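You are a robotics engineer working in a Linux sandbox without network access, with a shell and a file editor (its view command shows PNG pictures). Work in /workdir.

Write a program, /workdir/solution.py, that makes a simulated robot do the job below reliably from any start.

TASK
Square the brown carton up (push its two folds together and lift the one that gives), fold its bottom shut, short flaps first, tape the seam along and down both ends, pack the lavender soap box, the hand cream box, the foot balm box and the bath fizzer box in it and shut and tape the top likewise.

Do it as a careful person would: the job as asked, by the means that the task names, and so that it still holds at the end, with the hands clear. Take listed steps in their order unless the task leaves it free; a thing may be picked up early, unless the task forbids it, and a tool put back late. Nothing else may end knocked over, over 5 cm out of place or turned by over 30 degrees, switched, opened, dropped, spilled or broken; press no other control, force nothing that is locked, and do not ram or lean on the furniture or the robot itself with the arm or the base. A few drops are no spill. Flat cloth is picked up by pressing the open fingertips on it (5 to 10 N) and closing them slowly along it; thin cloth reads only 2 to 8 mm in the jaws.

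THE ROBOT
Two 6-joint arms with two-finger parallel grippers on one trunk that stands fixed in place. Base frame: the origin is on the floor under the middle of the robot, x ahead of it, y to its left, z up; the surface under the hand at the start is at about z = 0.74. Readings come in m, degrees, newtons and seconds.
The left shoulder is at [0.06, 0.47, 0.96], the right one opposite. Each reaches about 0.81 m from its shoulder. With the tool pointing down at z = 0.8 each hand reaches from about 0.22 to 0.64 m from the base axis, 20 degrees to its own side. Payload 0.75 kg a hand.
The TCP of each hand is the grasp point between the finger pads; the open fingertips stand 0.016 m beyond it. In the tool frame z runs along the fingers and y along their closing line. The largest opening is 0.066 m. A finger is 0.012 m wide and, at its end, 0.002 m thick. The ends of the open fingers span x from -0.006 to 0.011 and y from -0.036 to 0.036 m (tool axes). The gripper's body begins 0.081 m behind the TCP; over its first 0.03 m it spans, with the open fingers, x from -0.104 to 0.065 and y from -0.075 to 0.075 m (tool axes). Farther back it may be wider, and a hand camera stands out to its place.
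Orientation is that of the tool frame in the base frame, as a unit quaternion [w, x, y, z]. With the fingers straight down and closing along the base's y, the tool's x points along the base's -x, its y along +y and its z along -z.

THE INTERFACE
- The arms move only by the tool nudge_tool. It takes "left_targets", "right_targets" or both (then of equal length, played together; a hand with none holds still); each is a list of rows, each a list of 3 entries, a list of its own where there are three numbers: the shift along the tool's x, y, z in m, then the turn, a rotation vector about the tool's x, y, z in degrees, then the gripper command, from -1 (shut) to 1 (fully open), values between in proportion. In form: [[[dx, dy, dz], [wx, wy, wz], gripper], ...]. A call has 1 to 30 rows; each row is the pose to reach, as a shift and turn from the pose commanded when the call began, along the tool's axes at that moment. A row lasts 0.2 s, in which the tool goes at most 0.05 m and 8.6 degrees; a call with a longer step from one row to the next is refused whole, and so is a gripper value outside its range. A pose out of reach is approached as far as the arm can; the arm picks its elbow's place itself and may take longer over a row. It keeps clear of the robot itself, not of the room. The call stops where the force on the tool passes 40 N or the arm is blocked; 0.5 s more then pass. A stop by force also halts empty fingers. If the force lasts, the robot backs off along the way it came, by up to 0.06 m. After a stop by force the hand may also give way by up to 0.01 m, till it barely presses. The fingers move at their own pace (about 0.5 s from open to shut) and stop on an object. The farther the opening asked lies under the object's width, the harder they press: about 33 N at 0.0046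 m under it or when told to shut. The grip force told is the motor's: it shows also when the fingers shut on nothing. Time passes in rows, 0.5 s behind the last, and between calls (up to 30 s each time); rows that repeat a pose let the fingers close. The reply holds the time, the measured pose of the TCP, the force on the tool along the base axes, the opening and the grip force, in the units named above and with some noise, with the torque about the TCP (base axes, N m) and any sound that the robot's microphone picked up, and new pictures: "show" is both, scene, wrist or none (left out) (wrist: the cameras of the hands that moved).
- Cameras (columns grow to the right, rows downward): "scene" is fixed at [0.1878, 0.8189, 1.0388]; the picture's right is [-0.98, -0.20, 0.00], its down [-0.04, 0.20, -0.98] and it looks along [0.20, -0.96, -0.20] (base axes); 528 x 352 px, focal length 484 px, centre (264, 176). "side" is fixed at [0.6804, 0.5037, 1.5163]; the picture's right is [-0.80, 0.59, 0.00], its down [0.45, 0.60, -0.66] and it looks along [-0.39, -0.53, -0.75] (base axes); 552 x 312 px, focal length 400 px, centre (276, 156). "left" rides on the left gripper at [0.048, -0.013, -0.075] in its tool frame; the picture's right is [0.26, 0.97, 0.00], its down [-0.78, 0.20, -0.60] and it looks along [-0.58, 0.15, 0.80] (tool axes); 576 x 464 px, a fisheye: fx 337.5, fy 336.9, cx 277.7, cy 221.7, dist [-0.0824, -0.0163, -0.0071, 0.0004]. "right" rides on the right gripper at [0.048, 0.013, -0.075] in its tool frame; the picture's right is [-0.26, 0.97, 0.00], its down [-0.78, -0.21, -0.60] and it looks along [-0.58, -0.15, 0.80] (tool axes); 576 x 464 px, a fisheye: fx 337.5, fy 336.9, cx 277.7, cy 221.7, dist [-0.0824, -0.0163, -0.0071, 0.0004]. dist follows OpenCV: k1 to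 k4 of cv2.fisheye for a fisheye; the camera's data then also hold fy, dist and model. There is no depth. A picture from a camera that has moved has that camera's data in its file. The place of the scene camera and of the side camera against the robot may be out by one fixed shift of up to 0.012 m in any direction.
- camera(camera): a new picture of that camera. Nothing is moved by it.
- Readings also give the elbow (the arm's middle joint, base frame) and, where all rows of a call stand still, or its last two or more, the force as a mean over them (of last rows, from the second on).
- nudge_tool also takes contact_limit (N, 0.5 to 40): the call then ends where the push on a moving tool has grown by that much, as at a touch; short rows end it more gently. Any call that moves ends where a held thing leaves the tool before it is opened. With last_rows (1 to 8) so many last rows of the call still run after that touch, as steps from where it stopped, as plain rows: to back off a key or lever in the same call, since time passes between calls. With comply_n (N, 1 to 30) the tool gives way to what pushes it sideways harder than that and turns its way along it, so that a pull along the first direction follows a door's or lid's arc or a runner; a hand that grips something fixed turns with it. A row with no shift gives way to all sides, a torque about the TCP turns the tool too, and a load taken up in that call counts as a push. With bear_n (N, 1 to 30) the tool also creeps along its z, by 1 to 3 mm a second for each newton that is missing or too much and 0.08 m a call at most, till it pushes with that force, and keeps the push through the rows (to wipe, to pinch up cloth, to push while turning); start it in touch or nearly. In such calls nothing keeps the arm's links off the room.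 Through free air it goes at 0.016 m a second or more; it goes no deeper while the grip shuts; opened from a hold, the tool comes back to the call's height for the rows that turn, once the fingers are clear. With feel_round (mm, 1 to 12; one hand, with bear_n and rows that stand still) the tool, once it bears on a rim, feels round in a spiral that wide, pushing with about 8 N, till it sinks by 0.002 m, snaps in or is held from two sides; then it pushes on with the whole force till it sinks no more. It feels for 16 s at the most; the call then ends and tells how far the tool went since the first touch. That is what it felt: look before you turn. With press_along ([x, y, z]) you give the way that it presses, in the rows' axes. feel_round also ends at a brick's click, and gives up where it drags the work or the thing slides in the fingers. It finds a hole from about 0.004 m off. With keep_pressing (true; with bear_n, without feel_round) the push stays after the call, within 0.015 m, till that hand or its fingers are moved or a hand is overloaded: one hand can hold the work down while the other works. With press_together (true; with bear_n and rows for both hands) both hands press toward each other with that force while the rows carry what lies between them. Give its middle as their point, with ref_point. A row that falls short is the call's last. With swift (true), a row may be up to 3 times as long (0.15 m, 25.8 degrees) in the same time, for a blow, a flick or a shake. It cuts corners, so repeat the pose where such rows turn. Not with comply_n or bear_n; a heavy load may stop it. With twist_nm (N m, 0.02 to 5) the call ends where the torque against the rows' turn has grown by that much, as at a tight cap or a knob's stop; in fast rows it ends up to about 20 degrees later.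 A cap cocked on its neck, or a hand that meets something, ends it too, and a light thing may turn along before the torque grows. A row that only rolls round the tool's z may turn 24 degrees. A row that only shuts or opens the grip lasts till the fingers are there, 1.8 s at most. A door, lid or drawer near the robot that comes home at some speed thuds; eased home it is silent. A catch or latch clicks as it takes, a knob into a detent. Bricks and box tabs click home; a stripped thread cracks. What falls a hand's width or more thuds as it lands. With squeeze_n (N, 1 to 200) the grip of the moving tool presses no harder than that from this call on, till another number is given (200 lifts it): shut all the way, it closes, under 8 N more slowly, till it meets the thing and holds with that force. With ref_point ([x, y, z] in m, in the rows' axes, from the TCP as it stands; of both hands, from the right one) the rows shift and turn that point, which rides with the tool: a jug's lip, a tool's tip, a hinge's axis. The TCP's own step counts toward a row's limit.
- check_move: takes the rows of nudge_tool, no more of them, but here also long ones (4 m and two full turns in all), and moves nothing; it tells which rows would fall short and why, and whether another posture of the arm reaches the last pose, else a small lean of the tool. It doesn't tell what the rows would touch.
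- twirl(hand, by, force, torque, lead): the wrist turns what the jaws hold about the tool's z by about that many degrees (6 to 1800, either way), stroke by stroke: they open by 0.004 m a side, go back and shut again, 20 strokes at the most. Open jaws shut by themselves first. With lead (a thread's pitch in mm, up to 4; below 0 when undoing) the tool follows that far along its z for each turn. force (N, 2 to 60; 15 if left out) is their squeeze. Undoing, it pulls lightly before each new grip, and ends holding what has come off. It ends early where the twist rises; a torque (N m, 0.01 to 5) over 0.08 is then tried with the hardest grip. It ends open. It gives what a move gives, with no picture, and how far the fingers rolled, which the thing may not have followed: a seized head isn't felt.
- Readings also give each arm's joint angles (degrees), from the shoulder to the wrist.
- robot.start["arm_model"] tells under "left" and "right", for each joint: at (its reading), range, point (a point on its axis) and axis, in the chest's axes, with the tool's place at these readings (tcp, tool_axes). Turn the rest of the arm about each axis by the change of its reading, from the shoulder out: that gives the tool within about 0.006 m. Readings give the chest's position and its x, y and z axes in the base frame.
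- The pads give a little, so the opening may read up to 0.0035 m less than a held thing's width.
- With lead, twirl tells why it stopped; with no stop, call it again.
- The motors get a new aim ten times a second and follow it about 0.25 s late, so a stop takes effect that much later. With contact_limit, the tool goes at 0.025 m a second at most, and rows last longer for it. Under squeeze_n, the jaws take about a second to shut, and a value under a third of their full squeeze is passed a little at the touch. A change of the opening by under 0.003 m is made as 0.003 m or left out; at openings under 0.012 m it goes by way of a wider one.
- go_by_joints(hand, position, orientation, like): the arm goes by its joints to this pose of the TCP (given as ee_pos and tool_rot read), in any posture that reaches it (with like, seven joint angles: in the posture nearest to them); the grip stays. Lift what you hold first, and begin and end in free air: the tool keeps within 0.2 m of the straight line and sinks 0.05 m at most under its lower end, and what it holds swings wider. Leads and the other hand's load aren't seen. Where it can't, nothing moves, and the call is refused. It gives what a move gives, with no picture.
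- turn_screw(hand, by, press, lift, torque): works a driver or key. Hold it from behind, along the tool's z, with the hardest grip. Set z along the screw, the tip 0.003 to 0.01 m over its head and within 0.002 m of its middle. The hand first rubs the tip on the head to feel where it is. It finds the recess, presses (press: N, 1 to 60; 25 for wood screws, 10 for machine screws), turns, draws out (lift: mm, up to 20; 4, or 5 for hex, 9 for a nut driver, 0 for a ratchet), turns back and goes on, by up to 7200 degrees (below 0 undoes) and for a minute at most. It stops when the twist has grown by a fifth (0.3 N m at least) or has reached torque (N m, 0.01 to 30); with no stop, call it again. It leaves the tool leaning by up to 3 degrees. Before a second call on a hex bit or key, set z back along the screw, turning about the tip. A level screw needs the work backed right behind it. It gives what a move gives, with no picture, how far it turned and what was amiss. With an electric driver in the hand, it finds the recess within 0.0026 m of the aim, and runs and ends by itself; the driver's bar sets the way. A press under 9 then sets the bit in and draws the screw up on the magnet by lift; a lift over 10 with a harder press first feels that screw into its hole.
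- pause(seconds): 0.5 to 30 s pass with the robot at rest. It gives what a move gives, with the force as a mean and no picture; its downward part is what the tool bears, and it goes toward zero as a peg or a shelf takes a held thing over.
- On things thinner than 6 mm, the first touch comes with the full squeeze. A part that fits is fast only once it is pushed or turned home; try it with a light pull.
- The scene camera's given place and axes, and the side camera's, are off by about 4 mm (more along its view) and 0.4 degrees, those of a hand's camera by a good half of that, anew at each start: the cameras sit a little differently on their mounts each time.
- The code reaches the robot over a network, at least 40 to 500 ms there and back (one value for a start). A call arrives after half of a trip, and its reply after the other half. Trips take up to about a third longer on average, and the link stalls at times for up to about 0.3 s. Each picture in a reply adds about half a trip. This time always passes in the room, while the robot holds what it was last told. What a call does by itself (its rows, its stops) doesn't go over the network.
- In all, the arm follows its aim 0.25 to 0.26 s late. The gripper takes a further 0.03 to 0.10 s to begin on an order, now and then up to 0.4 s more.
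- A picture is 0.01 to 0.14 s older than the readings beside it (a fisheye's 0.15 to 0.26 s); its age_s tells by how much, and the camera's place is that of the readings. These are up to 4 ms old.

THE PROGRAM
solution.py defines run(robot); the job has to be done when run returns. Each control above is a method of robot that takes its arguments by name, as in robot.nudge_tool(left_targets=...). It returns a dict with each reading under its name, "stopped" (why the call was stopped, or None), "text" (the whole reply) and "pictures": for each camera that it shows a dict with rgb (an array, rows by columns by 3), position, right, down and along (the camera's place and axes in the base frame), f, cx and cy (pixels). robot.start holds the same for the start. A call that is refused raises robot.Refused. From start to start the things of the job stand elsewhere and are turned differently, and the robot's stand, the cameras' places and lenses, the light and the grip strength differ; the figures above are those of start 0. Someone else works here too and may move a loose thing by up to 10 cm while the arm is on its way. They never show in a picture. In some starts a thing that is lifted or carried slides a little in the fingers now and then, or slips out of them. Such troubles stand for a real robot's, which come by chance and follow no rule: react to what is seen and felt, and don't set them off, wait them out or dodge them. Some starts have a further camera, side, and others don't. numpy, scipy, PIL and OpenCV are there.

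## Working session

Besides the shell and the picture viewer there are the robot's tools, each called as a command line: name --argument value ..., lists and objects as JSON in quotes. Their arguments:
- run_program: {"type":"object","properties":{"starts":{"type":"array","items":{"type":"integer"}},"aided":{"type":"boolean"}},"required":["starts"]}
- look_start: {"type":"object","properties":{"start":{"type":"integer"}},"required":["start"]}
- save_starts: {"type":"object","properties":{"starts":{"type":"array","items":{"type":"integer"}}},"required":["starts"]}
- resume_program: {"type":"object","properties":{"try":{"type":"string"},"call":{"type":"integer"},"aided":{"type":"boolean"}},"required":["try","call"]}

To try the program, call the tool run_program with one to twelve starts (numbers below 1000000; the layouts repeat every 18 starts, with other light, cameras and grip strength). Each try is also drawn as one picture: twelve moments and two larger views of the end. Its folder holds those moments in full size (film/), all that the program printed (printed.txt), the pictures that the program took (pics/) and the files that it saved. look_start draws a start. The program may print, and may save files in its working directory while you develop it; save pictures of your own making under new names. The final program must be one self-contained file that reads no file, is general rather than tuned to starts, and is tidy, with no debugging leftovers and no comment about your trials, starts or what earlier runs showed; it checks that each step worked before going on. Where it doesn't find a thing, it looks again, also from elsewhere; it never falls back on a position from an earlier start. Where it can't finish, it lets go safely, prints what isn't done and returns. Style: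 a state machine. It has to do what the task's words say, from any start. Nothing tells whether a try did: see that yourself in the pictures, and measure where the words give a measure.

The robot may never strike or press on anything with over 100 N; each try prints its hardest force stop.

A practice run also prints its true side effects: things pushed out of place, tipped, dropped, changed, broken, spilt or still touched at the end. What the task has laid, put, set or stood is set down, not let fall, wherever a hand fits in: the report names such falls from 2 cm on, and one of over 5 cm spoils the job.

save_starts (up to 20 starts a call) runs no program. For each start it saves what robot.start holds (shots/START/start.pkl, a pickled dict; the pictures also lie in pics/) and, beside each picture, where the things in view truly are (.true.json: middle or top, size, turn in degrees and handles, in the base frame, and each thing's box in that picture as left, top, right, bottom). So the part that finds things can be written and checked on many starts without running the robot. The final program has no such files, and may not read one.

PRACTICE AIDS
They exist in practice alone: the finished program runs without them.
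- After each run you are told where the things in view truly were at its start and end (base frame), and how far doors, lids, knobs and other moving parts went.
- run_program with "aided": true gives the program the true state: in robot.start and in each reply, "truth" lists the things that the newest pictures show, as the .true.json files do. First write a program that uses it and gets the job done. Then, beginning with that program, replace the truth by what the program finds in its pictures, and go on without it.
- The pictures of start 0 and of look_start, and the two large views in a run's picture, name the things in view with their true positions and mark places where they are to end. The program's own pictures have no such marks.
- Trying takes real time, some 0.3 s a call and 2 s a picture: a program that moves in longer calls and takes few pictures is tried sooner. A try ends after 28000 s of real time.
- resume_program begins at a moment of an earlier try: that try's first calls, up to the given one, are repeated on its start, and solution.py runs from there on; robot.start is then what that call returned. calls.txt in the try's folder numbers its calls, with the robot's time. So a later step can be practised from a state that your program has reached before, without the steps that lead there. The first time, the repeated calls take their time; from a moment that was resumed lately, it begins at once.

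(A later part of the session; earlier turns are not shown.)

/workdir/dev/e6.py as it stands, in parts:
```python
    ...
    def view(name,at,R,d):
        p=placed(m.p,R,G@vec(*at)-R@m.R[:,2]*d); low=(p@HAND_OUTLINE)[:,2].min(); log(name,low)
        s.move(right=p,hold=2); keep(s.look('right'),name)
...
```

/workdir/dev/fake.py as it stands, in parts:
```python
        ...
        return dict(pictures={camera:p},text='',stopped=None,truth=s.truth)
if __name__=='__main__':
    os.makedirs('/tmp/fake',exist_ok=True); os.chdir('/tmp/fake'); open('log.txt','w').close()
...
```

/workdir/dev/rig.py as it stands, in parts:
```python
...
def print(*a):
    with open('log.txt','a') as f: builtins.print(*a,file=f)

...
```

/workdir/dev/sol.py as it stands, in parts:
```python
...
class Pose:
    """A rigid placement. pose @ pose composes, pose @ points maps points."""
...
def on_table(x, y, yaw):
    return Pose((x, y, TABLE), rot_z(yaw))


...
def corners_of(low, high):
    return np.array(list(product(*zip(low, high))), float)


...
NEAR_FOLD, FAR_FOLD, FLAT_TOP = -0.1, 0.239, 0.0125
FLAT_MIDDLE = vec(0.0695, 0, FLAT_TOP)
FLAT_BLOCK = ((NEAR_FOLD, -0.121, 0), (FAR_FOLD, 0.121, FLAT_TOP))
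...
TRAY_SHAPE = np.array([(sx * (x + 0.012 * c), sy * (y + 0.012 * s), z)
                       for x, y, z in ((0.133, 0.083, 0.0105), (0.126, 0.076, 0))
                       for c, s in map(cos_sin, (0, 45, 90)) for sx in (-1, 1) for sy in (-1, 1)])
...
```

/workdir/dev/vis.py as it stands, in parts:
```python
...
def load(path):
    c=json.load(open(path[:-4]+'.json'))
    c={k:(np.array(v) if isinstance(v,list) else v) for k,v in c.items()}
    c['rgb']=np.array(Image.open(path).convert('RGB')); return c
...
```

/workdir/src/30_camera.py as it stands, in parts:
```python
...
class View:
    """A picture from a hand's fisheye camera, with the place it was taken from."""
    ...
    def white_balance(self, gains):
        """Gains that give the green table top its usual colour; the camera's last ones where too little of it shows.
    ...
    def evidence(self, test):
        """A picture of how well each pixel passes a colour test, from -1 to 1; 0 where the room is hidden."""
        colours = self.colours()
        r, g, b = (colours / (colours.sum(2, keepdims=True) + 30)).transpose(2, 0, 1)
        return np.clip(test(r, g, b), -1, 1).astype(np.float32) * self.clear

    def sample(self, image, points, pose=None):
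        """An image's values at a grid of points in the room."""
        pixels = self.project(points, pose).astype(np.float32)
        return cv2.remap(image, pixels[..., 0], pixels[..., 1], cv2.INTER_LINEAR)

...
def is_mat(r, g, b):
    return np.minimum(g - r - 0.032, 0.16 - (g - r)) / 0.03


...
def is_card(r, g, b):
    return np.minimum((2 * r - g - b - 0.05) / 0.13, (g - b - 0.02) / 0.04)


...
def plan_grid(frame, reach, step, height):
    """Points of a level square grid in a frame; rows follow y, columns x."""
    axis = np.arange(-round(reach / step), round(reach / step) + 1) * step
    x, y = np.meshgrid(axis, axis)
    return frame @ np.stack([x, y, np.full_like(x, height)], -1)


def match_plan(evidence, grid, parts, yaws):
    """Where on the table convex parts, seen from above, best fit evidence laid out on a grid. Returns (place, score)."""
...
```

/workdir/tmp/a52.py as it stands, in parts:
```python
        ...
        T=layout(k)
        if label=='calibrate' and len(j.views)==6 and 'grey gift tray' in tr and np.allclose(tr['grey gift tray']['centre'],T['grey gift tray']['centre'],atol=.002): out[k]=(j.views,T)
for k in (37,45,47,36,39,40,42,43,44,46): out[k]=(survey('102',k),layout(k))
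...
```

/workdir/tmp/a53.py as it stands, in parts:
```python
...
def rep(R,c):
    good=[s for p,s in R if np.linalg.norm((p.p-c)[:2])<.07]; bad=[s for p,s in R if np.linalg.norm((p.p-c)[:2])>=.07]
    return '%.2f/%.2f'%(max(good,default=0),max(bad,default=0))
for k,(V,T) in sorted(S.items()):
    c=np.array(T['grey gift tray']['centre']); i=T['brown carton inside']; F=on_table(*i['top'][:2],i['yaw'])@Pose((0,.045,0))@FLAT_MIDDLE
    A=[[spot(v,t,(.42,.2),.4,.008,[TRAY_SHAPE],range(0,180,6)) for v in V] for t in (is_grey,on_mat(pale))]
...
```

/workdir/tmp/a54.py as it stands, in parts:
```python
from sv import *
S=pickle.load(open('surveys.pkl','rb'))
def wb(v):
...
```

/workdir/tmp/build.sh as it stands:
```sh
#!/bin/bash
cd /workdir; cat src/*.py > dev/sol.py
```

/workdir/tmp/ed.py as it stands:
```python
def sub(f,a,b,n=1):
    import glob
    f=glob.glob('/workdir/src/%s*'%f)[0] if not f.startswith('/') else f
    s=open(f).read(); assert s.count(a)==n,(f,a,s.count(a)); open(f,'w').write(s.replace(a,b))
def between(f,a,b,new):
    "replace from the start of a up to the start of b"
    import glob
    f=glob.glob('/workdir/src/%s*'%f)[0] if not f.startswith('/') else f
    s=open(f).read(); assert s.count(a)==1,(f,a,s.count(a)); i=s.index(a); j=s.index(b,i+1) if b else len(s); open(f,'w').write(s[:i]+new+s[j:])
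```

```bash
cd /workdir && cat src/80_job.py
```

```text
# ----------------------------------------------------------------- the job

SQUARING_PLACE, CREASING_PLACE = on_table(0.39, -0.05, -90), on_table(0.38, -0.1, 110)
BOTTOM_PLACE, TOP_PLACE = on_table(0.395, -0.08, 167), on_table(0.385, -0.11, 158)
SQUARING, BOTTOM, TOP = "squaring the carton", "shutting and taping the bottom", "shutting and taping the top"
GUN_BACK, TRAY_BACK = "putting the tape gun back", "putting the tray back"
MOST_FAILURES, MOST_VISITS = 3, 12


class Job(Workbench):
    """The state machine. Each state is a method that returns the name of the next one, or raises Trouble."""

    def __init__(self, robot):
        super().__init__(robot)
        self.stroke = self.creased = None
        self.to_do = [SQUARING, BOTTOM, *BOXES, TOP, GUN_BACK, TRAY_BACK]
        self.visits, self.failures = Counter(), Counter()

    def step(self, state):
        print(state.replace("_", " "))
        self.visits[state] += 1
        try:
            following = getattr(self, state)()
        except Exception as trouble:
            print("  failed:", trouble)
            self.failures[state] += 1
            following = "draw_back"
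        return "give_up" if self.failures[state] > MOST_FAILURES or self.visits[following] > MOST_VISITS else following

    def done(self, part):
        self.to_do = [other for other in self.to_do if other != part]

    def survey(self):
        """Look over the table from high up and find the flat carton and the tray roughly."""
        self.views, self.sightings = [], []
        for y, tilt in ((0.16, -20), (0.16, -38), (0.44, -20)):
            self.move(Pose((0.28, y, 1.08), aim(0, tilt)), Pose((0.28, -y - 0.04, 1.08), aim(0, tilt)), speed=0.2)
            self.views += [self.look(hand) for hand in HANDS]
        (self.flat, flat_score), (self.tray, tray_score) = (max(map(spot, self.views), key=lambda found: found[1])
                                                            for spot in (spot_flat, spot_tray))
        expect(min(flat_score, tray_score) > 0.25, "the flat carton or the tray does not show")
        self.table = Table(self.views, [self.flat @ corners_of(*FLAT_BLOCK), self.tray @ TRAY_SHAPE])
        return "calibrate"

    def calibrate(self):
        """Learn how far the motors' readings are out: the right arm's from the flat carton, the left's from the tray."""
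        expect(self.sight("right", "flat", 9) > 4, "the right camera cannot make out the flat carton")
        expect(self.sight("left", "tray", 9) > 4, "the left camera cannot make out the tray")
        self.learn()
        return "take_stock"

    def take_stock(self):
        """Find the tape gun and the boxes, and map the free part of the table."""
        self.find_gun([view for view in self.views if view.hand == "right"])
        self.table = Table(self.views, [self.flat @ corners_of(*FLAT_BLOCK), self.tray @ TRAY_SHAPE]
                           + [self.gun @ corners_of(*part) for part in GUN_PARTS])
        self.find_boxes([view for view in self.views if view.hand == "left"][-5:], list(BOXES))
        self.tray_home = self.tray_home or self.tray
        return "clear_tray"

    def packing_place(self):
        """The best place to pack in: well on the table, and as far from the left shoulder as that hand reaches down into it."""
        x = max(0.32, self.table.outline[:, 0, 0].min() + 0.055)
        return on_table(x, SHOULDER["left"][1] - np.sqrt(0.54 ** 2 - (x - SHOULDER["left"][0]) ** 2), 188)

    def picking_ease(self, boxes, rim):
        """How well boxes at these places can be picked up beside the carton with its long flaps spread."""
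        blocks, ease = Carton(rim, ON_BOTTOM, (-75, 0, -75, 0)).blocks(), 1
        for name, place in boxes.items():
            ease = ease and min(ease, max(self.ease(plan, "carton", "tray", *BOXES, besides=blocks)
                                          for plan in picking_plans(place, BOXES[name])))
        return ease

    def clear_tray(self):
        """Slide the tray to the left, out of the carton's way."""
        def room(tray):
            boxes = {name: tray @ self.tray.inv() @ place for name, place in self.boxes.items()}
            value = min(self.clearance(tray @ block_points(*TRAY_BLOCK), "tray", *BOXES) / 0.02, (self.table.depth([tray.p]) - 0.055) / 0.03,
                        (self.table.depth([place.p for place in boxes.values()]) + 0.015) / 0.02)
            return value > 0 and min(value, self.picking_ease(boxes, standing(self.packing_place(), ON_BOTTOM)))

        x, y = self.tray.p[:2]
        goals = [on_table(a, b, self.tray.yaw) for b in np.arange(0.34, y + 0.04, -0.015)
                 for a in sorted(np.arange(0.34, 0.52, 0.02), key=lambda a: abs(a - np.clip(x, 0.38, 0.44)))]
        goal = easiest(goals, room)
        if goal:
            self.forget("tray")
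            self.slide_tray(goal)
            self.find_tray_and_boxes()
        return "align_flat"

    def squaring_ease(self, flat):
        opened = Carton(flat @ lying(0), ON_FLAPS)
        room = min(self.clearance(flat @ block_points(*FLAT_BLOCK), "carton") / 0.015, 
                   self.table.depth(flat @ [(NEAR_FOLD, 0, 0), (FAR_FOLD, 0, 0)]) / 0.01 - 7)
        ease = room > 0 and min(room, self.ease(squaring_plan(flat) + straightening_plan(flat, 40), "carton"))
        plans = pinching_plans(opened, ["right"], [0], swinging_up(opened, CREASING_PLACE @ Pose(R=rot_z(180))), SWING_BEND)
        return ease and min(ease, max((self.ease(plan, "carton") for plan in plans), default=0))

    def align_flat(self):
        """Drag the flat carton to where both hands can work on its folds."""
        places = [moved(SQUARING_PLACE, x, y, yaw) for x in np.arange(-0.09, 0.12, 0.015) for y in np.arange(-0.135, 0.1, 0.015)
                  for yaw in (0, -10, 10, -20, 20)]
        goal = easiest(by_distance(places, SQUARING_PLACE), self.squaring_ease)
        expect(goal, "there is no room to square the carton")
        if self.squaring_ease(self.flat) < 0.5 * self.squaring_ease(goal):
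            way = slide_way(self.flat, goal, lambda place: self.clearance(place @ block_points(*FLAT_BLOCK), "carton"))
            expect(way, "there is no way to drag the flat carton")
            spots = {"left": [(-0.03, 0, FLAT_TOP), (-0.07, -0.04, FLAT_TOP - 0.003)], "right": [(0.17, 0, FLAT_TOP)]}
            axes = {hand: [aim(SIDE[hand] * heading, tilt, roll)
                           for tilt, heading, roll in product((25, 12, 35), (70, 40, 90), (180, 90, -90))] for hand in HANDS}
            self.forget("flat")
            if self.slide([self.flat] + way, {hand: product(spots[hand], axes[hand]) for hand in HANDS}, 9, "carton"):
                self.flat = goal
            else:
                way = [Pose(place.p + (place.R - self.flat.R) @ FLAT_MIDDLE, self.flat.R) for place in [self.flat] + way[:9]]
                expect(self.slide(way, {"right": product([FLAT_MIDDLE], axes["right"])}, 11, "carton"), "the flat carton is out of reach")
                self.flat = way[-1]
        return "sight_flat"

    def sight_flat(self):
        """Let both cameras see the flat carton, which also ties the two arms' errors together."""
        self.park("left")
        found = [self.sight(hand, "flat", 3) for hand in HANDS[::-1]]
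        expect(found[0], "the flat carton does not show")
        self.learn()
        return "open_flat" if found[1] and self.squaring_ease(self.flat) > 0 else "align_flat"

    def open_flat(self):
        """Push the two folds together and lift the far one, which gives."""
        flat, force = self.flat, 6 + 4 * self.visits["open_flat"]
        self.take_up(squaring_plan(flat), (SHUT, OPEN))
        self.move(backstop(flat, -0.109, 0.02), poke(flat, 0.248, 0.02), speed=0.06)
        self.settle(*HANDS)
        self.move(backstop(flat, -0.109, 0.0025, 0, 4), poke(flat, 0.248, 0.007, 0, 7), speed=0.025)
        beside = self.eased("left", flat, 10)
        touches = backstop(beside, -0.09, 0.0025, 10, 4), poke(flat, 0.248, 0.007, 3, 7)
        self.move(*touches, speed=0.02)
        near, far = ((flat.inv() @ (self.arms[hand].pose @ touch.point))[0] for hand, touch in zip(HANDS, touches))
        expect(abs(far - near - 0.337) < 0.012, "the fingers are not on both folds")
        self.move(backstop(beside, near, 0.0025, max(0.7 * force, 10), 5), poke(flat, far - 0.001, 0.025, force, 1), speed=0.03, hold=1)
        self.move(backstop(beside, near, 0.0025, force / 2, 4), [lift_fold(flat, near, a, force) for a in (25, 45, 65, 90)], speed=0.04)
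        self.move(backstop(beside, near, 0.0025, 0, 3), [lift_fold(flat, near, a, 2) for a in (75, 60, 45, 33)], speed=0.06)
        self.move(backstop(flat, near - 0.04, 0.05), lift_fold(flat, near, 33, 0).shifted(flat.R @ (0.03, 0, 0.05)), speed=0.08)
        self.carton = half_open(flat @ Pose((near - NEAR_FOLD, 0, 0)))
        self.find_carton(skew=12)
        return "straighten"

    def straighten(self):
        """Bend the walls well past square, so that they spring back to it."""
        flat, first = self.carton.rim @ lying(self.carton.skew).inv(), min(88 - self.carton.skew, 80)
        self.take_up(straightening_plan(flat, first), (SHUT, OPEN))
        self.move(backstop(flat, -0.112, 0.004), straddle(flat, NEAR_FOLD, first, back=0.024), speed=0.05)
        beside = self.eased("left", flat, 3)
        self.move(backstop(beside, NEAR_FOLD, 0.0025, 2, 4), speed=0.025)
        stages = [(angle, 7, 3) for angle in np.linspace(first + 6, 85, 4)] + [(94, 8, 5)]
        self.move(backstop(beside, NEAR_FOLD, 0.0025, 5, 4), [straddle(flat, NEAR_FOLD, *stage) for stage in stages], speed=0.06)
        flat = flat.shifted(0, 0, self.right.miss(straddle(flat, NEAR_FOLD, 94))[2])
        self.move(right=straddle(flat, NEAR_FOLD, 94, 7, 18), speed=0.03)
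        self.move([backstop(flat, x, z) for x, z in ((-0.12, 0.02), (-0.16, 0.09), (-0.2, 0.16))], speed=0.12)
        angle = 94
        for stages in (((100, 5, 18), (112, 3, 16)),) + (((124, 1, 12), (136, 1, 12)),) * 3:
            flat = flat.shifted(self.right.miss(straddle(flat, NEAR_FOLD, angle)) * (1, 1, 0))
            self.move(right=[straddle(flat, NEAR_FOLD, max(a, angle), *forces) for a, *forces in stages], speed=0.05)
            height = (flat.inv() @ (self.right.pose @ UPPER_FINGER))[2] - 2 * BOARD
            angle = max(180 - np.degrees(np.arcsin(min(1, height / WIDTH))), 104)
            if angle > 132:
                break
        self.wait(4)
        flat = flat.shifted(self.right.miss(straddle(flat, NEAR_FOLD, angle)) * (1, 1, 0))
        self.move(right=[straddle(flat, NEAR_FOLD, a, 0, 2) for a in (125, 112, 100, 88)] + [straddle(flat, NEAR_FOLD, 86, up=0.06)], speed=0.05)
        self.carton = Carton(on_table(*flat.p[:2], flat.yaw) @ lying(0), ON_FLAPS)
        self.find_carton(10, [self.carton.skewed(skew) for skew in (25, 50)])
        expect(abs(self.carton.skew) < 9, "the carton is not square yet")
        return "stand_up"

    def stand_up(self):
        """Swing the lying carton up by a flap, bottom upward."""
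        carton = self.carton
        self.done(SQUARING)
        for yaw, y, x in product((-70, -90), (-0.1, -0.14, -0.06, -0.19), (0.38, 0.35, 0.42)):
            rims = swinging_up(carton, on_table(x, y, yaw))
            if (self.carton_room(rims[-1]) > 0.5 and all(self.clearance(carton.at(rim).points(), "carton") > 0.01 for rim in rims[2:])
                    and self.pinch(["right"], [0], rims, SWING_BEND)):
                self.find_carton()
                return "fold_short_flaps"
        raise Trouble("the lying carton is out of reach")

    def turning_ease(self, carton):
        shut = Carton(carton.rim, carton.depth, [90] * 4)
        swept = np.vstack([shut.at(flipped(shut, angle, 0.02)).points() for angle in (45, 90, 135)])
        room = self.clearance(swept, "carton") / 0.015
        return room > 0 and min(room, self.ease(flipping_plan(shut), "carton"))

    def closing_ease(self, carton):
        """For the bottom: long flaps, tape and turning over. For the top, where it cannot be moved in between: all flaps and tape."""
        plan = folding_plan(carton.rim, min(*carton.angles[::2], 0) - 5) + taping_plan(carton.rim)
        if carton.depth == ON_BOTTOM:
            return self.ease(creasing_plan(carton) + plan, "carton")
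        ease = self.ease(plan, "carton")
        return ease and min(ease, self.turning_ease(carton))

    def fold_short_flaps(self):
        """Fold both short flaps in and crease them, so that they stay down."""
        if self.carton.depth == ON_FLAPS:
            self.place_carton(lambda carton: self.ease(creasing_plan(carton), "carton"), CREASING_PLACE)
        else:
            self.place_carton(self.closing_ease, TOP_PLACE)
        carton = self.carton
        self.take_up(creasing_plan(carton), (0.054, 0.054))
        self.work(crease, carton, (0, 0.055, 0.054, 0.015), speed=0.06)
        self.settle(*HANDS, within=0.003)
        self.work(crease, carton, *[(angle, radius, 0.054, 0, force) for angle, radius, force in (
            (0, 0.055, 0), (20, 0.052, 2), (45, 0.048, 3), (70, 0.044, 5), (90, 0.04, 6), (110, 0.038, 6))], speed=0.05)
        for angle, opening in ((130, 0.036), (145, 0.028), (155, 0.022)):
            self.work(crease, carton, (angle, 0.036, opening, 0, 7), opening=opening, speed=0.02, hold=2, squeeze_n=15)
        self.wait(5)
        self.work(crease, carton, (130, 0.036, 0.054), (90, 0.04, 0.054), (50, 0.05, 0.054, 0.02), opening=0.054, speed=0.06, squeeze_n=200)
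        self.rise(*HANDS, height=0.045)
        self.carton.angles[1::2], self.creased = 90, carton.depth
        return "fold_long_flaps"

    def fold_long_flaps(self):
        """Fold both long flaps over and leave the left hand holding them down."""
        self.find_carton()
        if self.carton.depth == ON_FLAPS:
            self.place_carton(self.closing_ease, BOTTOM_PLACE)
        rim, first = self.carton.rim, min(*self.carton.angles[::2], 0) - 5
        self.take_up(folding_plan(rim, first), (OPEN, SHUT))
        self.work(fold, rim, (first, 0.055, 0.015), speed=0.06)
        self.settle(*HANDS, within=0.003)
        self.work(fold, rim, *[(angle, np.interp(angle, (35, 90), (0.055, 0.043)), 0, np.interp(angle, (-60, 35, 90), (0, 4, 8)))
                               for angle in np.linspace(first + 10, 90, 8)], speed=0.05)
        expect(all(self.arms[hand].miss(fold(rim, hand, 90, 0.043))[2] < 0.012 for hand in HANDS), "the long flaps do not go down")
        self.move([hold_seam(rim, *stage) for stage in ((0, 7, 7), (42, 7, 7), (42, 0, 15))], turn=20, hold=1)
        self.left.holds, self.left.source = "flaps", hold_seam(rim, 42, 0, 15)
        expect(self.left.miss(self.left.source)[2] > -0.016, "the left hand is not on the flaps")
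        self.carton.angles[::2] = 90
        self.move(right=[fold(rim, "right", 90, 0.04, 0.01), fold(rim, "right", 90, 0.04, 0.06).shifted(rim.R @ (0, 0.04, 0))], speed=0.06)
        return "fetch_gun"

    def fetch_gun(self):
        """Measure the carton under the left hand and take the tape gun."""
        self.find_carton()
        rim = self.carton.rim
        expect(np.abs(rim.inv() @ self.left.source.at - hold_seam(Pose(), 42, 0, 0).at).max() < 0.025, "the carton has shifted")
        expect(best_track(self.left, [hold_down(rim, 0.06), hold_down(rim, 0)], -0.9), "the carton stands too far from the left hand")
        self.take_gun()
        return "tape" if self.right.has_grip() and measure_hold(self.look("right"), self.right.pose) else "retake_gun"

    def retake_gun(self):
        """The gun has slipped in the fingers or out of them: take it afresh."""
        self.empty_hand("right")
        self.restore_gun()
        return "fetch_gun"

    def tape(self):
        """Lead the gun up the far wall and along the seam."""
        rim = self.carton.rim
        self.move(self.left.source, speed=0.05)
        self.go("right", taping_plan(rim)[0][2])
        hold = measure_hold(self.look("right"), self.right.pose)
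        if not hold:
            return "retake_gun"
        stroke = self.stroke = Stroke(self, rim, hold, (-0.15, 0, -0.02, 9, 0, 0))
        stroke.climb(0.003)
        stroke.run((-0.094, -0.004, 0.032, TOP_LEAN, 0, 0))
        stroke.correct(0.003)
        x = -0.087 + stroke.trail()
        stroke.run((x - 0.006, -0.004, 0.032, TOP_LEAN, 0, 0), (x, -0.004, SEAM, TOP_LEAN, 2, -6))
        stroke.roll(-0.005, x + 0.024, -0.036, -0.01)
        self.rise("left", height=0.075)
        self.move([hold_down(rim, 0.06), hold_down(rim, 0, 3), hold_down(rim, 0, 16)], speed=0.06, hold=1)
        stroke.roll(-0.008, 0.026, 0.06)
        stroke.expect_whole("the seam")
        return "tape_end"

    def tape_end(self):
        """Lead the gun over the near edge, down that wall, and tip it back, which cuts the tape."""
        stroke = self.stroke
        height = stroke.station[2]
        stroke.run((0.09, -0.008, height, TOP_LEAN, 1, -7), (0.094, -0.008, height + 0.018, 8, 0, 0))
        stroke.lean_over((0.094, -0.01, height + 0.022, EDGE_LEAN, 0, 0))
        stroke.correct()
        stroke.feel_top()
        if stroke.hears("snap"):
            stroke.lay("the near edge", (0.07, -0.01, SEAM, EDGE_LEAN, 0, -5))
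        stroke.feel_edge(-0.01, self.carton.skew)
        stroke.descend(-0.008)
        stroke.cut()
        self.done(BOTTOM if self.carton.depth == ON_FLAPS else TOP)
        return "return_gun"

    def return_gun(self):
        """Put the tape gun away and let go of the carton."""
        self.end_stroke()
        self.empty_hand("right")
        self.rise("left")
        self.left.holds = None
        return "check_tape"

    def check_tape(self):
        """See that the tape lies on the seam and holds the flaps down by itself."""
        part = BOTTOM if self.carton.depth == ON_FLAPS else TOP
        for _ in range(2):
            views = self.find_carton(guesses=[Carton(self.carton.rim, self.carton.depth, (45, 90) * 2)])
            if shows_tape(views, self.carton.rim):
                return "turn_over" if part == BOTTOM else "clear_carton"
        self.to_do.append(part)
        return "fold_long_flaps"

    def end_stroke(self):
        stroke, self.stroke = self.stroke, None
        if stroke:
            stroke.leave()

    def turn_over(self):
        """Squeeze the carton between the hands and turn it onto its taped bottom, also from where it stands on its end."""
        if self.carton.stands() and not self.turning_ease(self.carton):
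            self.place_carton(self.turning_ease, BOTTOM_PLACE)
        first = 0 if self.carton.stands() else 90
        carton = Carton(flipped(self.carton, -first, 0), ON_FLAPS, [90] * 4)
        self.take_up(flipping_plan(carton, first), (SHUT, OPEN))
        self.settle(*HANDS)
        self.work(flip, carton, (first, 0), (first, 0, 0, 8), speed=0.03, hold=1)
        self.heard = ""
        for last in range(first + 45, 181, 45):
            self.work(flip, carton, *[(angle, 0.02, 0, 8) for angle in np.linspace(last - 45, last, 5)], speed=0.08, turn=25)
            if "thud" in self.heard:
                self.work(flip, carton, (last, 0.02, 0.04), speed=0.05)
                break
        else:
            self.work(flip, carton, (180, -0.002, 0, 8), speed=0.04, hold=1)
            self.work(flip, carton, (180, 0, 0.04), speed=0.05)
        self.carton, *others = carton.turnings()
        self.find_carton(guesses=others)
        return "spread_flaps" if self.carton.depth == ON_BOTTOM else "turn_over"

    def packing_ease(self, carton):
        rim = carton.rim
        swept = np.vstack([Carton(rim, ON_BOTTOM, (angle, 0) * 2).points() for angle in (-90, -120, -150)])
        ease = max(0, self.clearance(swept, "carton") / 0.015)
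        ease = ease and min(ease, self.ease(packing_plan(rim) + spreading_plan(rim), "carton"))
        return ease and min(ease, self.picking_ease(self.boxes, rim))

    def spread_flaps(self):
        """Bend the long top flaps outward, to make room for the hand."""
        self.place_carton(self.packing_ease, self.packing_place(), range(-70, 41, 10))
        rim = self.carton.rim
        self.take_up(spreading_plan(rim), (OPEN, OPEN))
        self.settle(*HANDS, within=0.003)
        self.work(spread, rim, (0, 0.05, 0.012), speed=0.04)
        self.work(spread, rim, *[(angle, 0.05, 0, min(angle / 30, 4)) for angle in range(10, 151, 20)], speed=0.05)
        self.work(spread, rim, *[(angle,) for angle in range(130, 49, -20)], speed=0.06)
        self.rise(*HANDS, height=0.08)
        self.carton.angles[::2] = -80
        self.find_carton()
        expect(max(self.carton.angles[::2]) < -60, "the long flaps stand in the way")
        return "pick_box"

    def pick_box(self):
        """Take the next box from the tray."""
        name = next(name for name in BOXES if name in self.boxes)
        box, arm, seat = BOXES[name], self.left, box_seat(self.carton.rim, BOXES[name])
        self.park("right")
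        for _ in range(3):
            plans = sorted(picking_plans(self.boxes[name], box), key=lambda plan: plan[0][2][1].gap(seat)[1])
            plan = easiest(plans, lambda plan: 3 * self.ease(plan, name, "tray"))
            if not plan:
                self.find_tray_and_boxes()
                continue
            self.go("left", plan[0][2], OPEN)
            place, score = match_top([self.look("left")], box, self.boxes[name], 0.012, range(-6, 7, 2))
            if is_sure(place, score, self.boxes[name], 0.007):
                break
            self.find_boxes([], [name])
        else:
            raise Trouble(f"the hand cannot be brought over the {name}")
        grasp = place @ self.boxes[name].inv() @ plan[0][2][1]
        self.move(grasp.shifted(0, 0, 0.03), speed=0.06, opening=box_opening(box))
        self.settle("left")
        self.move(grasp, speed=0.04)
        self.settle("left")
        self.grip("left", SHUT, 7, squeeze_n=12)
        expect(abs(arm.width - box.size[1]) < 0.006, f"the fingers are not on the {name}")
        arm.holds, arm.load, arm.source = name, box_grasp(box).inv() @ block_points(*box_block(box)), grasp
        self.boxes[name] = place
        self.move(grasp.shifted(0, 0, 0.08), speed=0.08, hold=1)
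        expect(arm.has_grip(), f"the {name} has slipped out of the fingers")
        return "set_box"

    def set_box(self):
        """Set the box in the hand down in the carton."""
        arm = self.left
        name, seat = arm.holds, box_seat(self.carton.rim, BOXES[arm.holds])
        self.go("left", [seat.shifted(0, 0, 0.12), seat])
        self.settle("left", within=0.003)
        self.move(seat.shifted(0, 0, 0.04), speed=0.06)
        self.settle("left", within=0.003)
        self.lead(seat.shifted(0, 0, -0.002), speed=0.025, hold=1, contact_limit=12)
        expect(arm.pose.p[2] < seat.p[2] + 0.018, f"the {name} does not come down to the carton's floor")
        self.grip("left", arm.width + 0.009, 3, squeeze_n=200)
        arm.holds, arm.load = None, NO_LOAD
        del self.boxes[name]
        self.done(name)
        self.rise("left", height=0.12)
        if self.boxes:
            return "pick_box"
        self.find_carton()
        return "fold_short_flaps"

    def clear_carton(self):
        """Slide the finished carton away from where the tray belongs."""
        carton, home = self.carton, Block(self.tray_home, *TRAY_BLOCK)

        def room(rim):
            return min(self.carton_room(rim), home.distance(carton.at(rim).points()) / 0.025)

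        if room(carton.rim) < 0.5:
            shifts = sorted(product(np.arange(-0.04, 0.13, 0.02), np.arange(-0.26, 0, 0.02), [0]), key=np.linalg.norm)
            goal = easiest((carton.rim.shifted(shift) for shift in shifts), room)
            expect(goal, "there is no room for the finished carton")
            grips = product([(0, 0, BOARD)], [aim(heading, 20, roll) for heading in (60, 30, 90) for roll in (180, 90, -90)])
            expect(self.slide([carton.rim.toward(goal, t) for t in (0, 0.5, 1)], {"right": grips}, 11, "carton"), "the carton is out of reach")
            self.carton = carton.at(goal)
            self.find_carton()
        return "check_gun"

    def check_gun(self):
        """See that the tape gun lies where it was taken from, and lay it there if not."""
        self.restore_gun()
        self.done(GUN_BACK)
        return "return_tray"

    def return_tray(self):
        """Slide the tray back to where it stood."""
        for _ in range(3):
            self.find_tray(self.inspect("left", self.tray @ TRAY_SHAPE, 2))
            if self.tray.gap(self.tray_home)[0] < 0.025:
                self.done(TRAY_BACK)
                return "finish"
            self.slide_tray(Pose(self.tray_home.p, self.tray.R))
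        raise Trouble("the tray is not back in its place")

    def finish(self):
        """Take the hands clear."""
        for hand in HANDS:
            self.park(hand)
        return None

    # When a step has gone wrong.

    def empty_hand(self, hand):
        """Put back what a hand holds; if it has lost that, look for it."""
        arm = self.arms[hand]
        name = arm.holds
        if arm.has_grip():
            self.put_back(hand)
            return
        arm.holds, arm.load, below = None, NO_LOAD, on_table(*arm.pose.p[:2], self.gun.yaw)
        self.grip(hand, OPEN, 2, squeeze_n=200)
        if name == "tape gun":
            self.gun = below
        elif np.all(np.abs(self.carton.rim.inv() @ below.p)[:2] < BODY[:2] - 0.02):
            del self.boxes[name]
            self.done(name)
        else:
            self.find_boxes(self.inspect(hand, below @ TRAY_SHAPE, 3), [name])

    def draw_back(self):
        """Let go of the carton, get the hands into free air and empty them."""
        with suppress(Trouble):
            self.end_stroke()
        for hand, arm in self.arms.items():
            if arm.holds == "flaps":
                arm.holds = None
            if not arm.holds and arm.opening < 0.04 and arm.width > 0.001:
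                self.grip(hand, 0.05, 3, squeeze_n=200)
            with suppress(Trouble):
                self.move(**{hand: [arm.pose, arm.pose @ Pose((0, 0, 0 if arm.holds else -0.02))]}, speed=0.06)
            with suppress(Trouble):
                self.rise(hand, height=np.clip(1.0 - arm.pose.p[2], 0.02, 0.1))
        for hand, arm in self.arms.items():
            if arm.holds:
                self.empty_hand(hand)
        return "look_again"

    def look_again(self):
        """See how the carton stands now and go on from there."""
        if self.tray_home is None:
            return "survey"
        if SQUARING in self.to_do:
            self.carton = self.carton or half_open(self.flat)
            self.forget("flat")
            self.park("left")
            if self.sight("right", "flat", 2):
                self.carton = None
                self.learn()
                self.find_tray_and_boxes()
                return "align_flat" if self.tray.gap(self.tray_home)[0] > 0.04 else "clear_tray"
        views = self.find_carton(12 if SQUARING in self.to_do else 3, self.carton.mishaps(BOTTOM not in self.to_do))
        is_open = (BOTTOM if self.carton.depth == ON_FLAPS else TOP) in self.to_do
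        if is_open and self.carton.stands():
            if self.creased == self.carton.depth:
                self.carton.angles[1::2] = 90
            self.carton = self.carton.sort_flaps(views)
        if not self.gun_is_home():
            self.restore_gun()
        carton, long_flaps = self.carton, self.carton.angles[::2]
        if carton.depth == ON_FLAPS and not is_open:
            return "turn_over"
        if not carton.stands():
            return "straighten" if abs(carton.skew) > 9 else "stand_up"
        if carton.depth == ON_BOTTOM and self.boxes:
            self.find_tray_and_boxes()
            return "pick_box" if max(long_flaps) < -60 else "spread_flaps"
        if is_open:
            return "fold_long_flaps" if self.creased == carton.depth else "fold_short_flaps"
        return "clear_carton"

    def give_up(self):
        """Leave things as safe and tidy as can be, and tell what is not done."""
        tidying = (self.check_gun, self.return_tray) if self.tray_home else ()
        for state in (self.draw_back, *tidying, self.finish):
            with suppress(Exception):
                state()
        print("Not done:", "; ".join(f"packing the {part}" if part in BOXES else part for part in self.to_do) or "taking the hands clear")
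        return None


def run(robot):
    job, state = Job(robot), "survey"
    while state:
        state = job.step(state)
```

```bash
cd /workdir && cat src/50_views.py src/40_flat.py && sed -n 1,60p src/20_motion.py
```

```text
# ------------------------------------------------------------- calibration
# An arm's 15 errors: six joint offsets, a shift of its base, and a shift and a turn of its camera on the hand.

ERROR_SPREAD = vec(0.6, 0.6, 0.6, 4, 4, 4, 0.015, 0.015, 0.015, 0.003, 0.003, 0.003, 0.3, 0.3, 0.3)
USUAL_POSTURE = {"left": vec(-50, 25, 85, 0, 70, -50), "right": vec(35, 20, 95, 0, 65, 35)}

# One look at a thing of known shape: the camera's pose in the thing's frame, and a name for the place it lay in.
Sighting = namedtuple("Sighting", "hand joints mount camera place")


def viewing_postures(space, points, distances, count, share=0.62):
    """Postures, drawn at random, from which a hand's camera sees at least a share of these points."""
    arm, lens, found = space.arm, space.arm.lens, []
    middle = (points.min(0) + points.max(0)) / 2
    for _ in range(9000):
        R = aim(RANDOM.uniform(-180, 180), RANDOM.uniform(0, 80), RANDOM.uniform(-180, 180))
        sight = R @ lens.mount.R @ unit(vec(RANDOM.uniform(-0.1, 0.1), RANDOM.uniform(-0.3, 0.05), 1))
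        pose = placed(lens.mount.p, R, middle - sight * RANDOM.uniform(*distances))
        q = arm.solve(pose) if sight[2] < -0.6 else None
        if q is None or q[2] < 35 or not 20 < q[4] < 112 or abs(q[3]) > 85:
            continue
        if lens.shows(lens.project(points, pose @ lens.mount)).mean() >= share and space.room(q) > 0.03:
            found.append(q)
            if len(found) == count:
                break
    return found


def telling_tour(space, postures, count):
    """Those of the postures that tell most about the arm's errors, in an order that can be travelled."""
    arm = space.arm

    def slopes(q):
        exact = true_camera(arm.hand, q, arm.lens.mount, np.zeros(15))
        off = [true_camera(arm.hand, q, arm.lens.mount, e) @ exact.inv() for e in 0.01 * np.diag(ERROR_SPREAD)]
        middle = exact @ vec(0, 0, 0.27)
        return 100 * np.array([np.r_[(o @ middle - middle) / 0.0008, to_rotvec(o.R) / 0.2] for o in off])

    gains = [s @ s.T for s in map(slopes, postures)]
    known, last, tour = np.eye(15), arm.q, []
    for _ in range(count):
        worth = [np.linalg.slogdet(known + g)[1] - np.abs(q - last).max() / 300 for g, q in zip(gains, postures)]
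        best = next((i for i in np.argsort(worth)[::-1] if not tour or space.passable(last, postures[i], (0, 0))), None)
        if best is None:
            break
        known, last = known + gains.pop(best), postures.pop(best)
        tour.append(last)
    return tour


def fit_errors(sightings):
    """Both arms' errors by hand, the places by name, and each sighting's misfit."""
    first = {s.place: true_camera(*s[:3], np.zeros(15)) @ s.camera.inv() for s in sightings}
    aims = [s.camera @ vec(0, 0, 0.27) for s in sightings]

    def unpack(x):
        errors = {hand: x[15 * i:15 * i + 15] * ERROR_SPREAD for i, hand in enumerate(HANDS)}
        return errors, {name: on_table(*x[30 + 3 * i:33 + 3 * i] * (0.01, 0.01, 1)) for i, name in enumerate(first)}

    def misfit(x):
        (errors, places), rows = unpack(x), []
        for s, point in zip(sightings, aims):
            off = places[s.place].inv() @ true_camera(*s[:3], errors[s.hand]) @ s.camera.inv()
            rows += [(off @ point - point) / 0.0008, to_rotvec(off.R) / 0.2]
        for hand, q in USUAL_POSTURE.items():
            rows.append((forward(hand, q + errors[hand][:6]).p + errors[hand][6:9] - forward(hand, q).p) / 0.005)
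        return np.concatenate(rows + [x[:30]])

    x = np.r_[np.zeros(30), np.ravel([(*100 * place.p[:2], place.yaw) for place in first.values()])]
    for loss in ("linear", "soft_l1"):
        x = least_squares(misfit, x, loss=loss, f_scale=2.0, max_nfev=8).x
    return *unpack(x), np.linalg.norm(misfit(x)[:6 * len(sightings)].reshape(-1, 6), axis=1)


def explain(sightings):
    """Fit the errors; where they don't fit, allow for a thing having been moved between two sightings.

    Returns the sightings, with a new name for such a thing's earlier place, and the fit."""
    best = sightings, fit_errors(sightings)
    if best[1][2].max() > 12:
        seen = [best[1][1][s.place].inv() @ true_camera(*s[:3], best[1][0][s.hand]) @ s.camera.inv() for s in sightings]
        jumps = [(a.place == b.place) * np.dot(p.gap(q), (1, 0.002))
                 for a, b, p, q in zip(sightings, sightings[1:], seen, seen[1:])]
        for cut in np.argsort(jumps)[::-1][:3]:
            name = sightings[cut].place
            other = [s._replace(place=f"{name} before {cut}") if i <= cut and s.place == name else s
                     for i, s in enumerate(sightings)]
            fit = fit_errors(other)
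            if np.minimum(fit[2], 20).sum() < 0.75 * np.minimum(best[1][2], 20).sum():
                best = other, fit
    return best


# --------------------------------------------------------- the flat carton
# Its frame lies on the table under the middle of the front wall, which faces down. x runs from the near fold
# (front wall to left wall) to the far fold (right wall to back wall); the bottom flaps lie toward -y.

LENGTH, WIDTH, FLAP, BOARD = 0.2, 0.14, 0.07, 0.0035
NEAR_FOLD, FAR_FOLD, FLAT_TOP = -0.1, 0.239, 0.0125
FLAT_MIDDLE = vec(0.0695, 0, FLAT_TOP)
FLAT_BLOCK = ((NEAR_FOLD, -0.121, 0), (FAR_FOLD, 0.121, FLAT_TOP))


def flat_edges():
    """Points on the upper layer's edges, their outward normals, and which of them lie on the slots."""
    lines = [((-0.1, -0.042), (-0.1, 0.042), (-1, 0), False), ((0.239, -0.046), (0.239, 0.046), (1, 0), False)]
    for s in (1, -1):
        lines += [((-0.09, s * 0.1175), (0.03, s * 0.1175), (0, s), False),
                  ((0.048, s * 0.121), (0.23, s * 0.121), (0, s), False),
                  ((-0.097, s * 0.056), (-0.097, s * 0.112), (-1, 0), False),
                  ((0.236, s * 0.056), (0.236, s * 0.115), (1, 0), False),
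                  ((0.0364, s * 0.056), (0.0364, s * 0.112), (1, 0), True),
                  ((0.0418, s * 0.056), (0.0418, s * 0.115), (-1, 0), True)]
    points, outward, slot = [], [], []
    for a, b, normal, is_slot in lines:
        for x, y in np.linspace(a, b, int(np.hypot(b[0] - a[0], b[1] - a[1]) / 0.006)):
            points.append((x, y, np.interp(x, (-0.1, 0.039), (0.0075, FLAT_TOP))))
            outward.append((*normal, 0))
            slot.append(is_slot)
    return np.array(points), np.array(outward, float), np.array(slot)


def spot_flat(view, near=(0.4, -0.2), reach=0.42):
    """The flat carton's rough place, in either of its two senses, and how well it shows."""
    grid = plan_grid(on_table(*near[:2], 0), reach, 0.005, FLAT_TOP)
    place, score = match_plan(view.sample(view.evidence(is_card), grid), grid,
                              [corners_of(*FLAT_BLOCK) - FLAT_MIDDLE], range(-180, 0, 3))
    return place @ Pose((-FLAT_MIDDLE[0], 0, 0)), score


def camera_over_flat(view, guess):
    """Fit the camera to the flat carton's edges. Returns its pose in the carton's frame and the edge points that fit."""
    points, outward, slot = flat_edges()
    image, start, x = view.colours()[..., 0], guess.inv() @ view.pose, np.zeros(6)

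    def pose(x):
        return Pose(start.p + x[3:], from_rotvec(x[:3]) @ start.R)

    def misfit(x):
        across = ((view.project(points[used], pose(x)) - found[used]) * normal[used]).sum(1)
        return np.r_[across, x[:3] / 6, x[3:] / 0.03]

    for span in (20, 14, 8, 8, 4, 3, 3):
        pixels = view.project(points, pose(x))
        normal = unit(view.project(points + 0.001 * outward @ rot_z(-90), pose(x)) - pixels)[:, ::-1] * (-1, 1)
        found, used = find_edges(view, image, pixels, normal, span, 12)
        used &= ~slot | (span < 6)
        x = least_squares(misfit, x, loss="soft_l1", f_scale=span / 8, max_nfev=12).x
    fits = np.zeros(len(points), bool)
    fits[used] = np.abs(misfit(x)[:-6]) < 1.2
    return pose(x), fits


def sight_flat(view, near):
    """The camera's pose in the flat carton's frame, or None where the picture doesn't show enough of it."""
    _, outward, slot = flat_edges()
    guess = spot_flat(view, near @ FLAT_MIDDLE, 0.31)[0]
    seen = [camera_over_flat(view, place) for place in (guess, guess @ Pose((2 * FLAT_MIDDLE[0], 0, 0), rot_z(180)))]
    pose, fits = max(seen, key=lambda s: s[1].sum() + 3 * s[1][slot].sum())
    sides = [(fits & ~slot & (outward @ n > 0.5)).sum() for n in ((1, 0, 0), (-1, 0, 0), (0, 1, 0), (0, -1, 0))]
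    return pose if fits.sum() > 85 and fits[slot].sum() > 8 and sorted(sides)[1] > 6 else None


# ---------------------------------------------------------------- the tray
# Its frame lies on the table under its middle, x along its length.

TRAY_FLOOR = 0.004
TRAY_BLOCK = ((-0.145, -0.095, 0), (0.145, 0.095, 0.012))
TRAY_SHAPE = np.array([(sx * (x + 0.012 * c), sy * (y + 0.012 * s), z)
                       for x, y, z in ((0.133, 0.083, 0.0105), (0.126, 0.076, 0))
                       for c, s in map(cos_sin, (0, 45, 90)) for sx in (-1, 1) for sy in (-1, 1)])


def spot_tray(view, near=(0.42, 0.2), reach=0.4):
    """The tray's rough place and how well it shows."""
    grid = plan_grid(on_table(*near[:2], 0), reach, 0.005, 0.008)
    return match_plan(view.sample(view.evidence(is_grey), grid), grid, [TRAY_SHAPE], range(0, 180, 3))


def sight_tray(view, near):
    """The camera's pose in the tray's frame, or None where the picture doesn't show enough of it."""
    guess = spot_tray(view, near.p, 0.28)[0]
    guess = guess @ Pose(R=rot_z(180 * (abs(wrap(guess.yaw - near.yaw)) > 90)))

    def place(x):
        return guess @ Pose(x[:3], from_rotvec(x[3:]))

    x, share, count = fit_outline([view], is_not_mat, lambda x: [place(x) @ TRAY_SHAPE],
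                                  vec(0.03, 0.03, 0.03, 6, 6, 6), crisp=False)
    return place(x).inv() @ view.pose if share > 0.62 and share * count > 85 else None


# ------------------------------------------------------------------ motion

ROW_TIME, ROW_SHIFT, ROW_TURN, LONGEST_ROW = 0.2, 0.04, 6.5, vec(0.049, 8.4)
FELL_SHORT = "a row fell short"
OPEN, SHUT = 0.066, 0.0
FINGERTIP = vec(0.004, 0, 0.016)
NO_LOAD = np.zeros((0, 3))
JOINT_STIFFNESS = vec(1.25, 4.0, 3.5, 0.7, 1.5, 0.5)  # N m a degree
STRETCHED_ELBOW = 14


class Arm:
    """One arm. Poses are true ones; `errors` tells how the motors' readings differ from them."""

    def __init__(self, hand, reply):
        self.hand = hand
        self.errors = np.zeros(15)
        self.reply = reply
        self.sent, self.unsure = self.read_pose(), False
        self.opening = OPEN
        self.holds, self.load, self.source = None, NO_LOAD, None
        self.trim = np.zeros(6)
        self.drift = np.zeros(6)
        self.gains = np.ones(3)
        self.lens = View(reply["pictures"][hand], self)
        self.q = self.joints()

    def read_pose(self):
        w, x, y, z = self.reply[self.hand + "_tool_rot"]
        return Pose(self.reply[self.hand + "_ee_pos"], Rotation.from_quat([x, y, z, w]).as_matrix())

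    def read_joints(self):
        told = np.delete(self.reply[self.hand + "_joint angles"], 2) * JOINT_SIGN[self.hand]
        q = inverse(self.hand, self.read_pose(), told)
        return q if q is not None and np.abs(q - told).max() < 1 else told

    def joints(self):
        return self.read_joints() + self.errors[:6]

    def place(self, q):
        return forward(self.hand, q).shifted(self.errors[6:9])

    def solve(self, pose, near=None):
        return inverse(self.hand, pose.shifted(-self.errors[6:9]), near)

    @property
    def pose(self):
        """Where the tool is."""
        return self.place(self.joints())

    @property
    def target(self):
        """Where the tool was last asked to be."""
        return self.place(self.q)

    @property
    def width(self):
        return self.reply[self.hand + "_width"]
```

```bash
cd /workdir/tmp && cat > e1.py <<'E'
from ed import *
sub('20_', "self.gains = np.ones(3)\n        self.lens", "self.gains = None\n        self.lens")
sub('80_', "        self.views, self.sightings = [], []\n", "        self.views, self.sightings = [], []\n        self.left.gains = self.right.gains = None\n")
E
python3 e1.py; cd .. && bash tmp/build.sh && cd tmp && cat > a55.py <<'E'
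from sv import *
from multiprocessing import Pool
S=pickle.load(open('surveys.pkl','rb'))
for k,(V,T) in S.items():
    g={'left':None,'right':None}
    for v in V:
        g[v.hand]=View.white_balance(v,g[v.hand]); v.gains=np.ones(3) if g[v.hand] is None else g[v.hand]
pickle.dump(S,open('surveys.pkl','wb'))
def pale(r,g,b): return np.minimum((0.09-np.abs(r-b))/0.03,(r+g+b-0.92)/0.015)
def t1(r,g,b): return np.clip(pale(r,g,b),0,1)-np.clip(is_mat(r,g,b),0,1)
def t2(r,g,b): return np.clip(pale(r,g,b),0,1)-np.clip(np.maximum(is_mat(r,g,b),is_card(r,g,b)),0,1)
def f1(r,g,b): return np.clip(3*is_card(r,g,b),0,1)-np.clip(is_mat(r,g,b),0,1)
def spot(view,test,near,reach,z,parts,yaws):
    grid = plan_grid(on_table(*near, 0), reach, 0.005, z)
    return match_plan(view.sample(view.evidence(test), grid), grid, parts, yaws)
def rep(R,c):
    good=[s for p,s in R if np.linalg.norm((p.p-c)[:2])<.07]; bad=[s for p,s in R if np.linalg.norm((p.p-c)[:2])>=.07]
    return '%.2f/%.2f'%(max(good,default=0),max(bad,default=0))
def one(k):
    V,T=S[k]
    c=np.array(T['grey gift tray']['centre']); i=T['brown carton inside']; F=on_table(*i['top'][:2],i['yaw'])@Pose((0,.045,0))@FLAT_MIDDLE
    A=[[spot(v,t,(.42,.2),.4,.008,[TRAY_SHAPE],range(0,180,6)) for v in V] for t in (is_grey,t1,t2)]
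    B=[[spot(v,t,(.4,-.2),.42,FLAT_TOP,[corners_of(*FLAT_BLOCK)-FLAT_MIDDLE],range(0,180,6)) for v in V] for t in (is_card,f1)]
    return ' '.join([str(k),'tray',*[rep(R,c) for R in A],' flat',*[rep(R,F) for R in B]])
if __name__=='__main__':
    with Pool(4) as p: print('\n'.join(p.map(one,sorted(S))))
E
nproc; time python3 a55.py
```

```text
2
0 tray 0.66/0.22 0.65/0.25 0.65/0.20  flat 0.43/0.14 0.42/0.15
1 tray 0.41/0.17 0.55/0.29 0.50/0.19  flat 0.49/0.18 0.50/0.26
2 tray 0.41/0.22 0.59/0.37 0.58/0.34  flat 0.48/0.19 0.60/0.19
3 tray 0.52/0.22 0.58/0.21 0.54/0.14  flat 0.68/0.16 0.68/0.25
4 tray 0.65/0.19 0.76/0.19 0.71/0.15  flat 0.57/0.26 0.60/0.30
5 tray 0.39/0.27 0.47/0.23 0.44/0.15  flat 0.60/0.13 0.62/0.26
6 tray 0.62/0.17 0.68/0.27 0.67/0.19  flat 0.61/0.16 0.57/0.10
7 tray 0.60/0.23 0.68/0.26 0.64/0.16  flat 0.61/0.20 0.60/0.22
8 tray 0.67/0.27 0.71/0.27 0.68/0.23  flat 0.76/0.21 0.77/0.31
9 tray 0.36/0.20 0.39/0.23 0.37/0.14  flat 0.64/0.15 0.64/0.10
10 tray 0.53/0.18 0.58/0.21 0.54/0.17  flat 0.61/0.25 0.59/0.24
11 tray 0.61/0.24 0.71/0.27 0.66/0.18  flat 0.52/0.14 0.54/0.21
12 tray 0.64/0.24 0.71/0.21 0.70/0.17  flat 0.65/0.16 0.70/0.26
13 tray 0.61/0.25 0.64/0.32 0.62/0.20  flat 0.62/0.12 0.63/0.14
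14 tray 0.49/0.26 0.48/0.13 0.49/0.14  flat 0.59/0.17 0.57/0.16
15 tray 0.42/0.19 0.55/0.18 0.55/0.18  flat 0.39/0.16 0.53/0.16
16 tray 0.60/0.22 0.61/0.20 0.59/0.14  flat 0.62/0.20 0.62/0.23
17 tray 0.48/0.20 0.52/0.25 0.49/0.15  flat 0.67/0.12 0.66/0.10
18 tray 0.66/0.21 0.63/0.26 0.62/0.18  flat 0.43/0.15 0.43/0.14
19 tray 0.46/0.22 0.53/0.29 0.48/0.17  flat 0.50/0.16 0.50/0.26
20 tray 0.57/0.24 0.57/0.31 0.56/0.25  flat 0.64/0.22 0.59/0.19
21 tray 0.53/0.26 0.59/0.20 0.55/0.14  flat 0.67/0.16 0.68/0.24
22 tray 0.63/0.22 0.76/0.18 0.70/0.14  flat 0.62/0.24 0.59/0.29
23 tray 0.43/0.27 0.49/0.21 0.46/0.15  flat 0.60/0.14 0.62/0.24
24 tray 0.61/0.20 0.69/0.42 0.68/0.38  flat 0.55/0.16 0.56/0.11
25 tray 0.55/0.24 0.69/0.25 0.66/0.17  flat 0.50/0.15 0.60/0.20
26 tray 0.68/0.25 0.70/0.24 0.67/0.21  flat 0.76/0.23 0.75/0.34
27 tray 0.36/0.20 0.39/0.23 0.37/0.14  flat 0.64/0.15 0.64/0.10
28 tray 0.50/0.17 0.57/0.21 0.53/0.18  flat 0.62/0.24 0.61/0.22
29 tray 0.68/0.20 0.76/0.21 0.71/0.16  flat 0.56/0.17 0.55/0.23
30 tray 0.43/0.22 0.72/0.42 0.71/0.44  flat 0.46/0.16 0.68/0.24
31 tray 0.52/0.27 0.69/0.34 0.68/0.23  flat 0.53/0.12 0.61/0.14
32 tray 0.56/0.25 0.50/0.18 0.51/0.14  flat 0.57/0.14 0.58/0.16
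33 tray 0.53/0.16 0.57/0.17 0.56/0.16  flat 0.58/0.15 0.57/0.25
34 tray 0.58/0.17 0.62/0.23 0.59/0.15  flat 0.59/0.18 0.60/0.24
35 tray 0.48/0.20 0.52/0.25 0.49/0.15  flat 0.67/0.12 0.66/0.10
36 tray 0.68/0.24 0.65/0.27 0.65/0.20  flat 0.43/0.14 0.43/0.12
37 tray 0.26/0.38 0.59/0.31 0.58/0.22  flat 0.29/0.19 0.44/0.21
38 tray 0.52/0.25 0.59/0.35 0.56/0.31  flat 0.56/0.18 0.60/0.16
39 tray 0.42/0.19 0.58/0.18 0.52/0.16  flat 0.69/0.14 0.67/0.23
40 tray 0.66/0.22 0.75/0.18 0.70/0.15  flat 0.60/0.25 0.59/0.31
41 tray 0.40/0.25 0.48/0.29 0.45/0.17  flat 0.61/0.13 0.62/0.25
42 tray 0.67/0.26 0.69/0.31 0.69/0.22  flat 0.64/0.18 0.59/0.12
43 tray 0.63/0.22 0.68/0.24 0.64/0.17  flat 0.63/0.20 0.63/0.24
44 tray 0.65/0.27 0.70/0.17 0.67/0.15  flat 0.77/0.24 0.75/0.31
45 tray 0.29/0.31 0.37/0.30 0.36/0.21  flat 0.61/0.16 0.63/0.12
46 tray 0.55/0.17 0.61/0.20 0.57/0.16  flat 0.62/0.23 0.61/0.22
47 tray 0.52/0.26 0.66/0.28 0.64/0.16  flat 0.55/0.16 0.53/0.24
real	0m51.366s
user	1m34.158s
sys	0m4.466s
```

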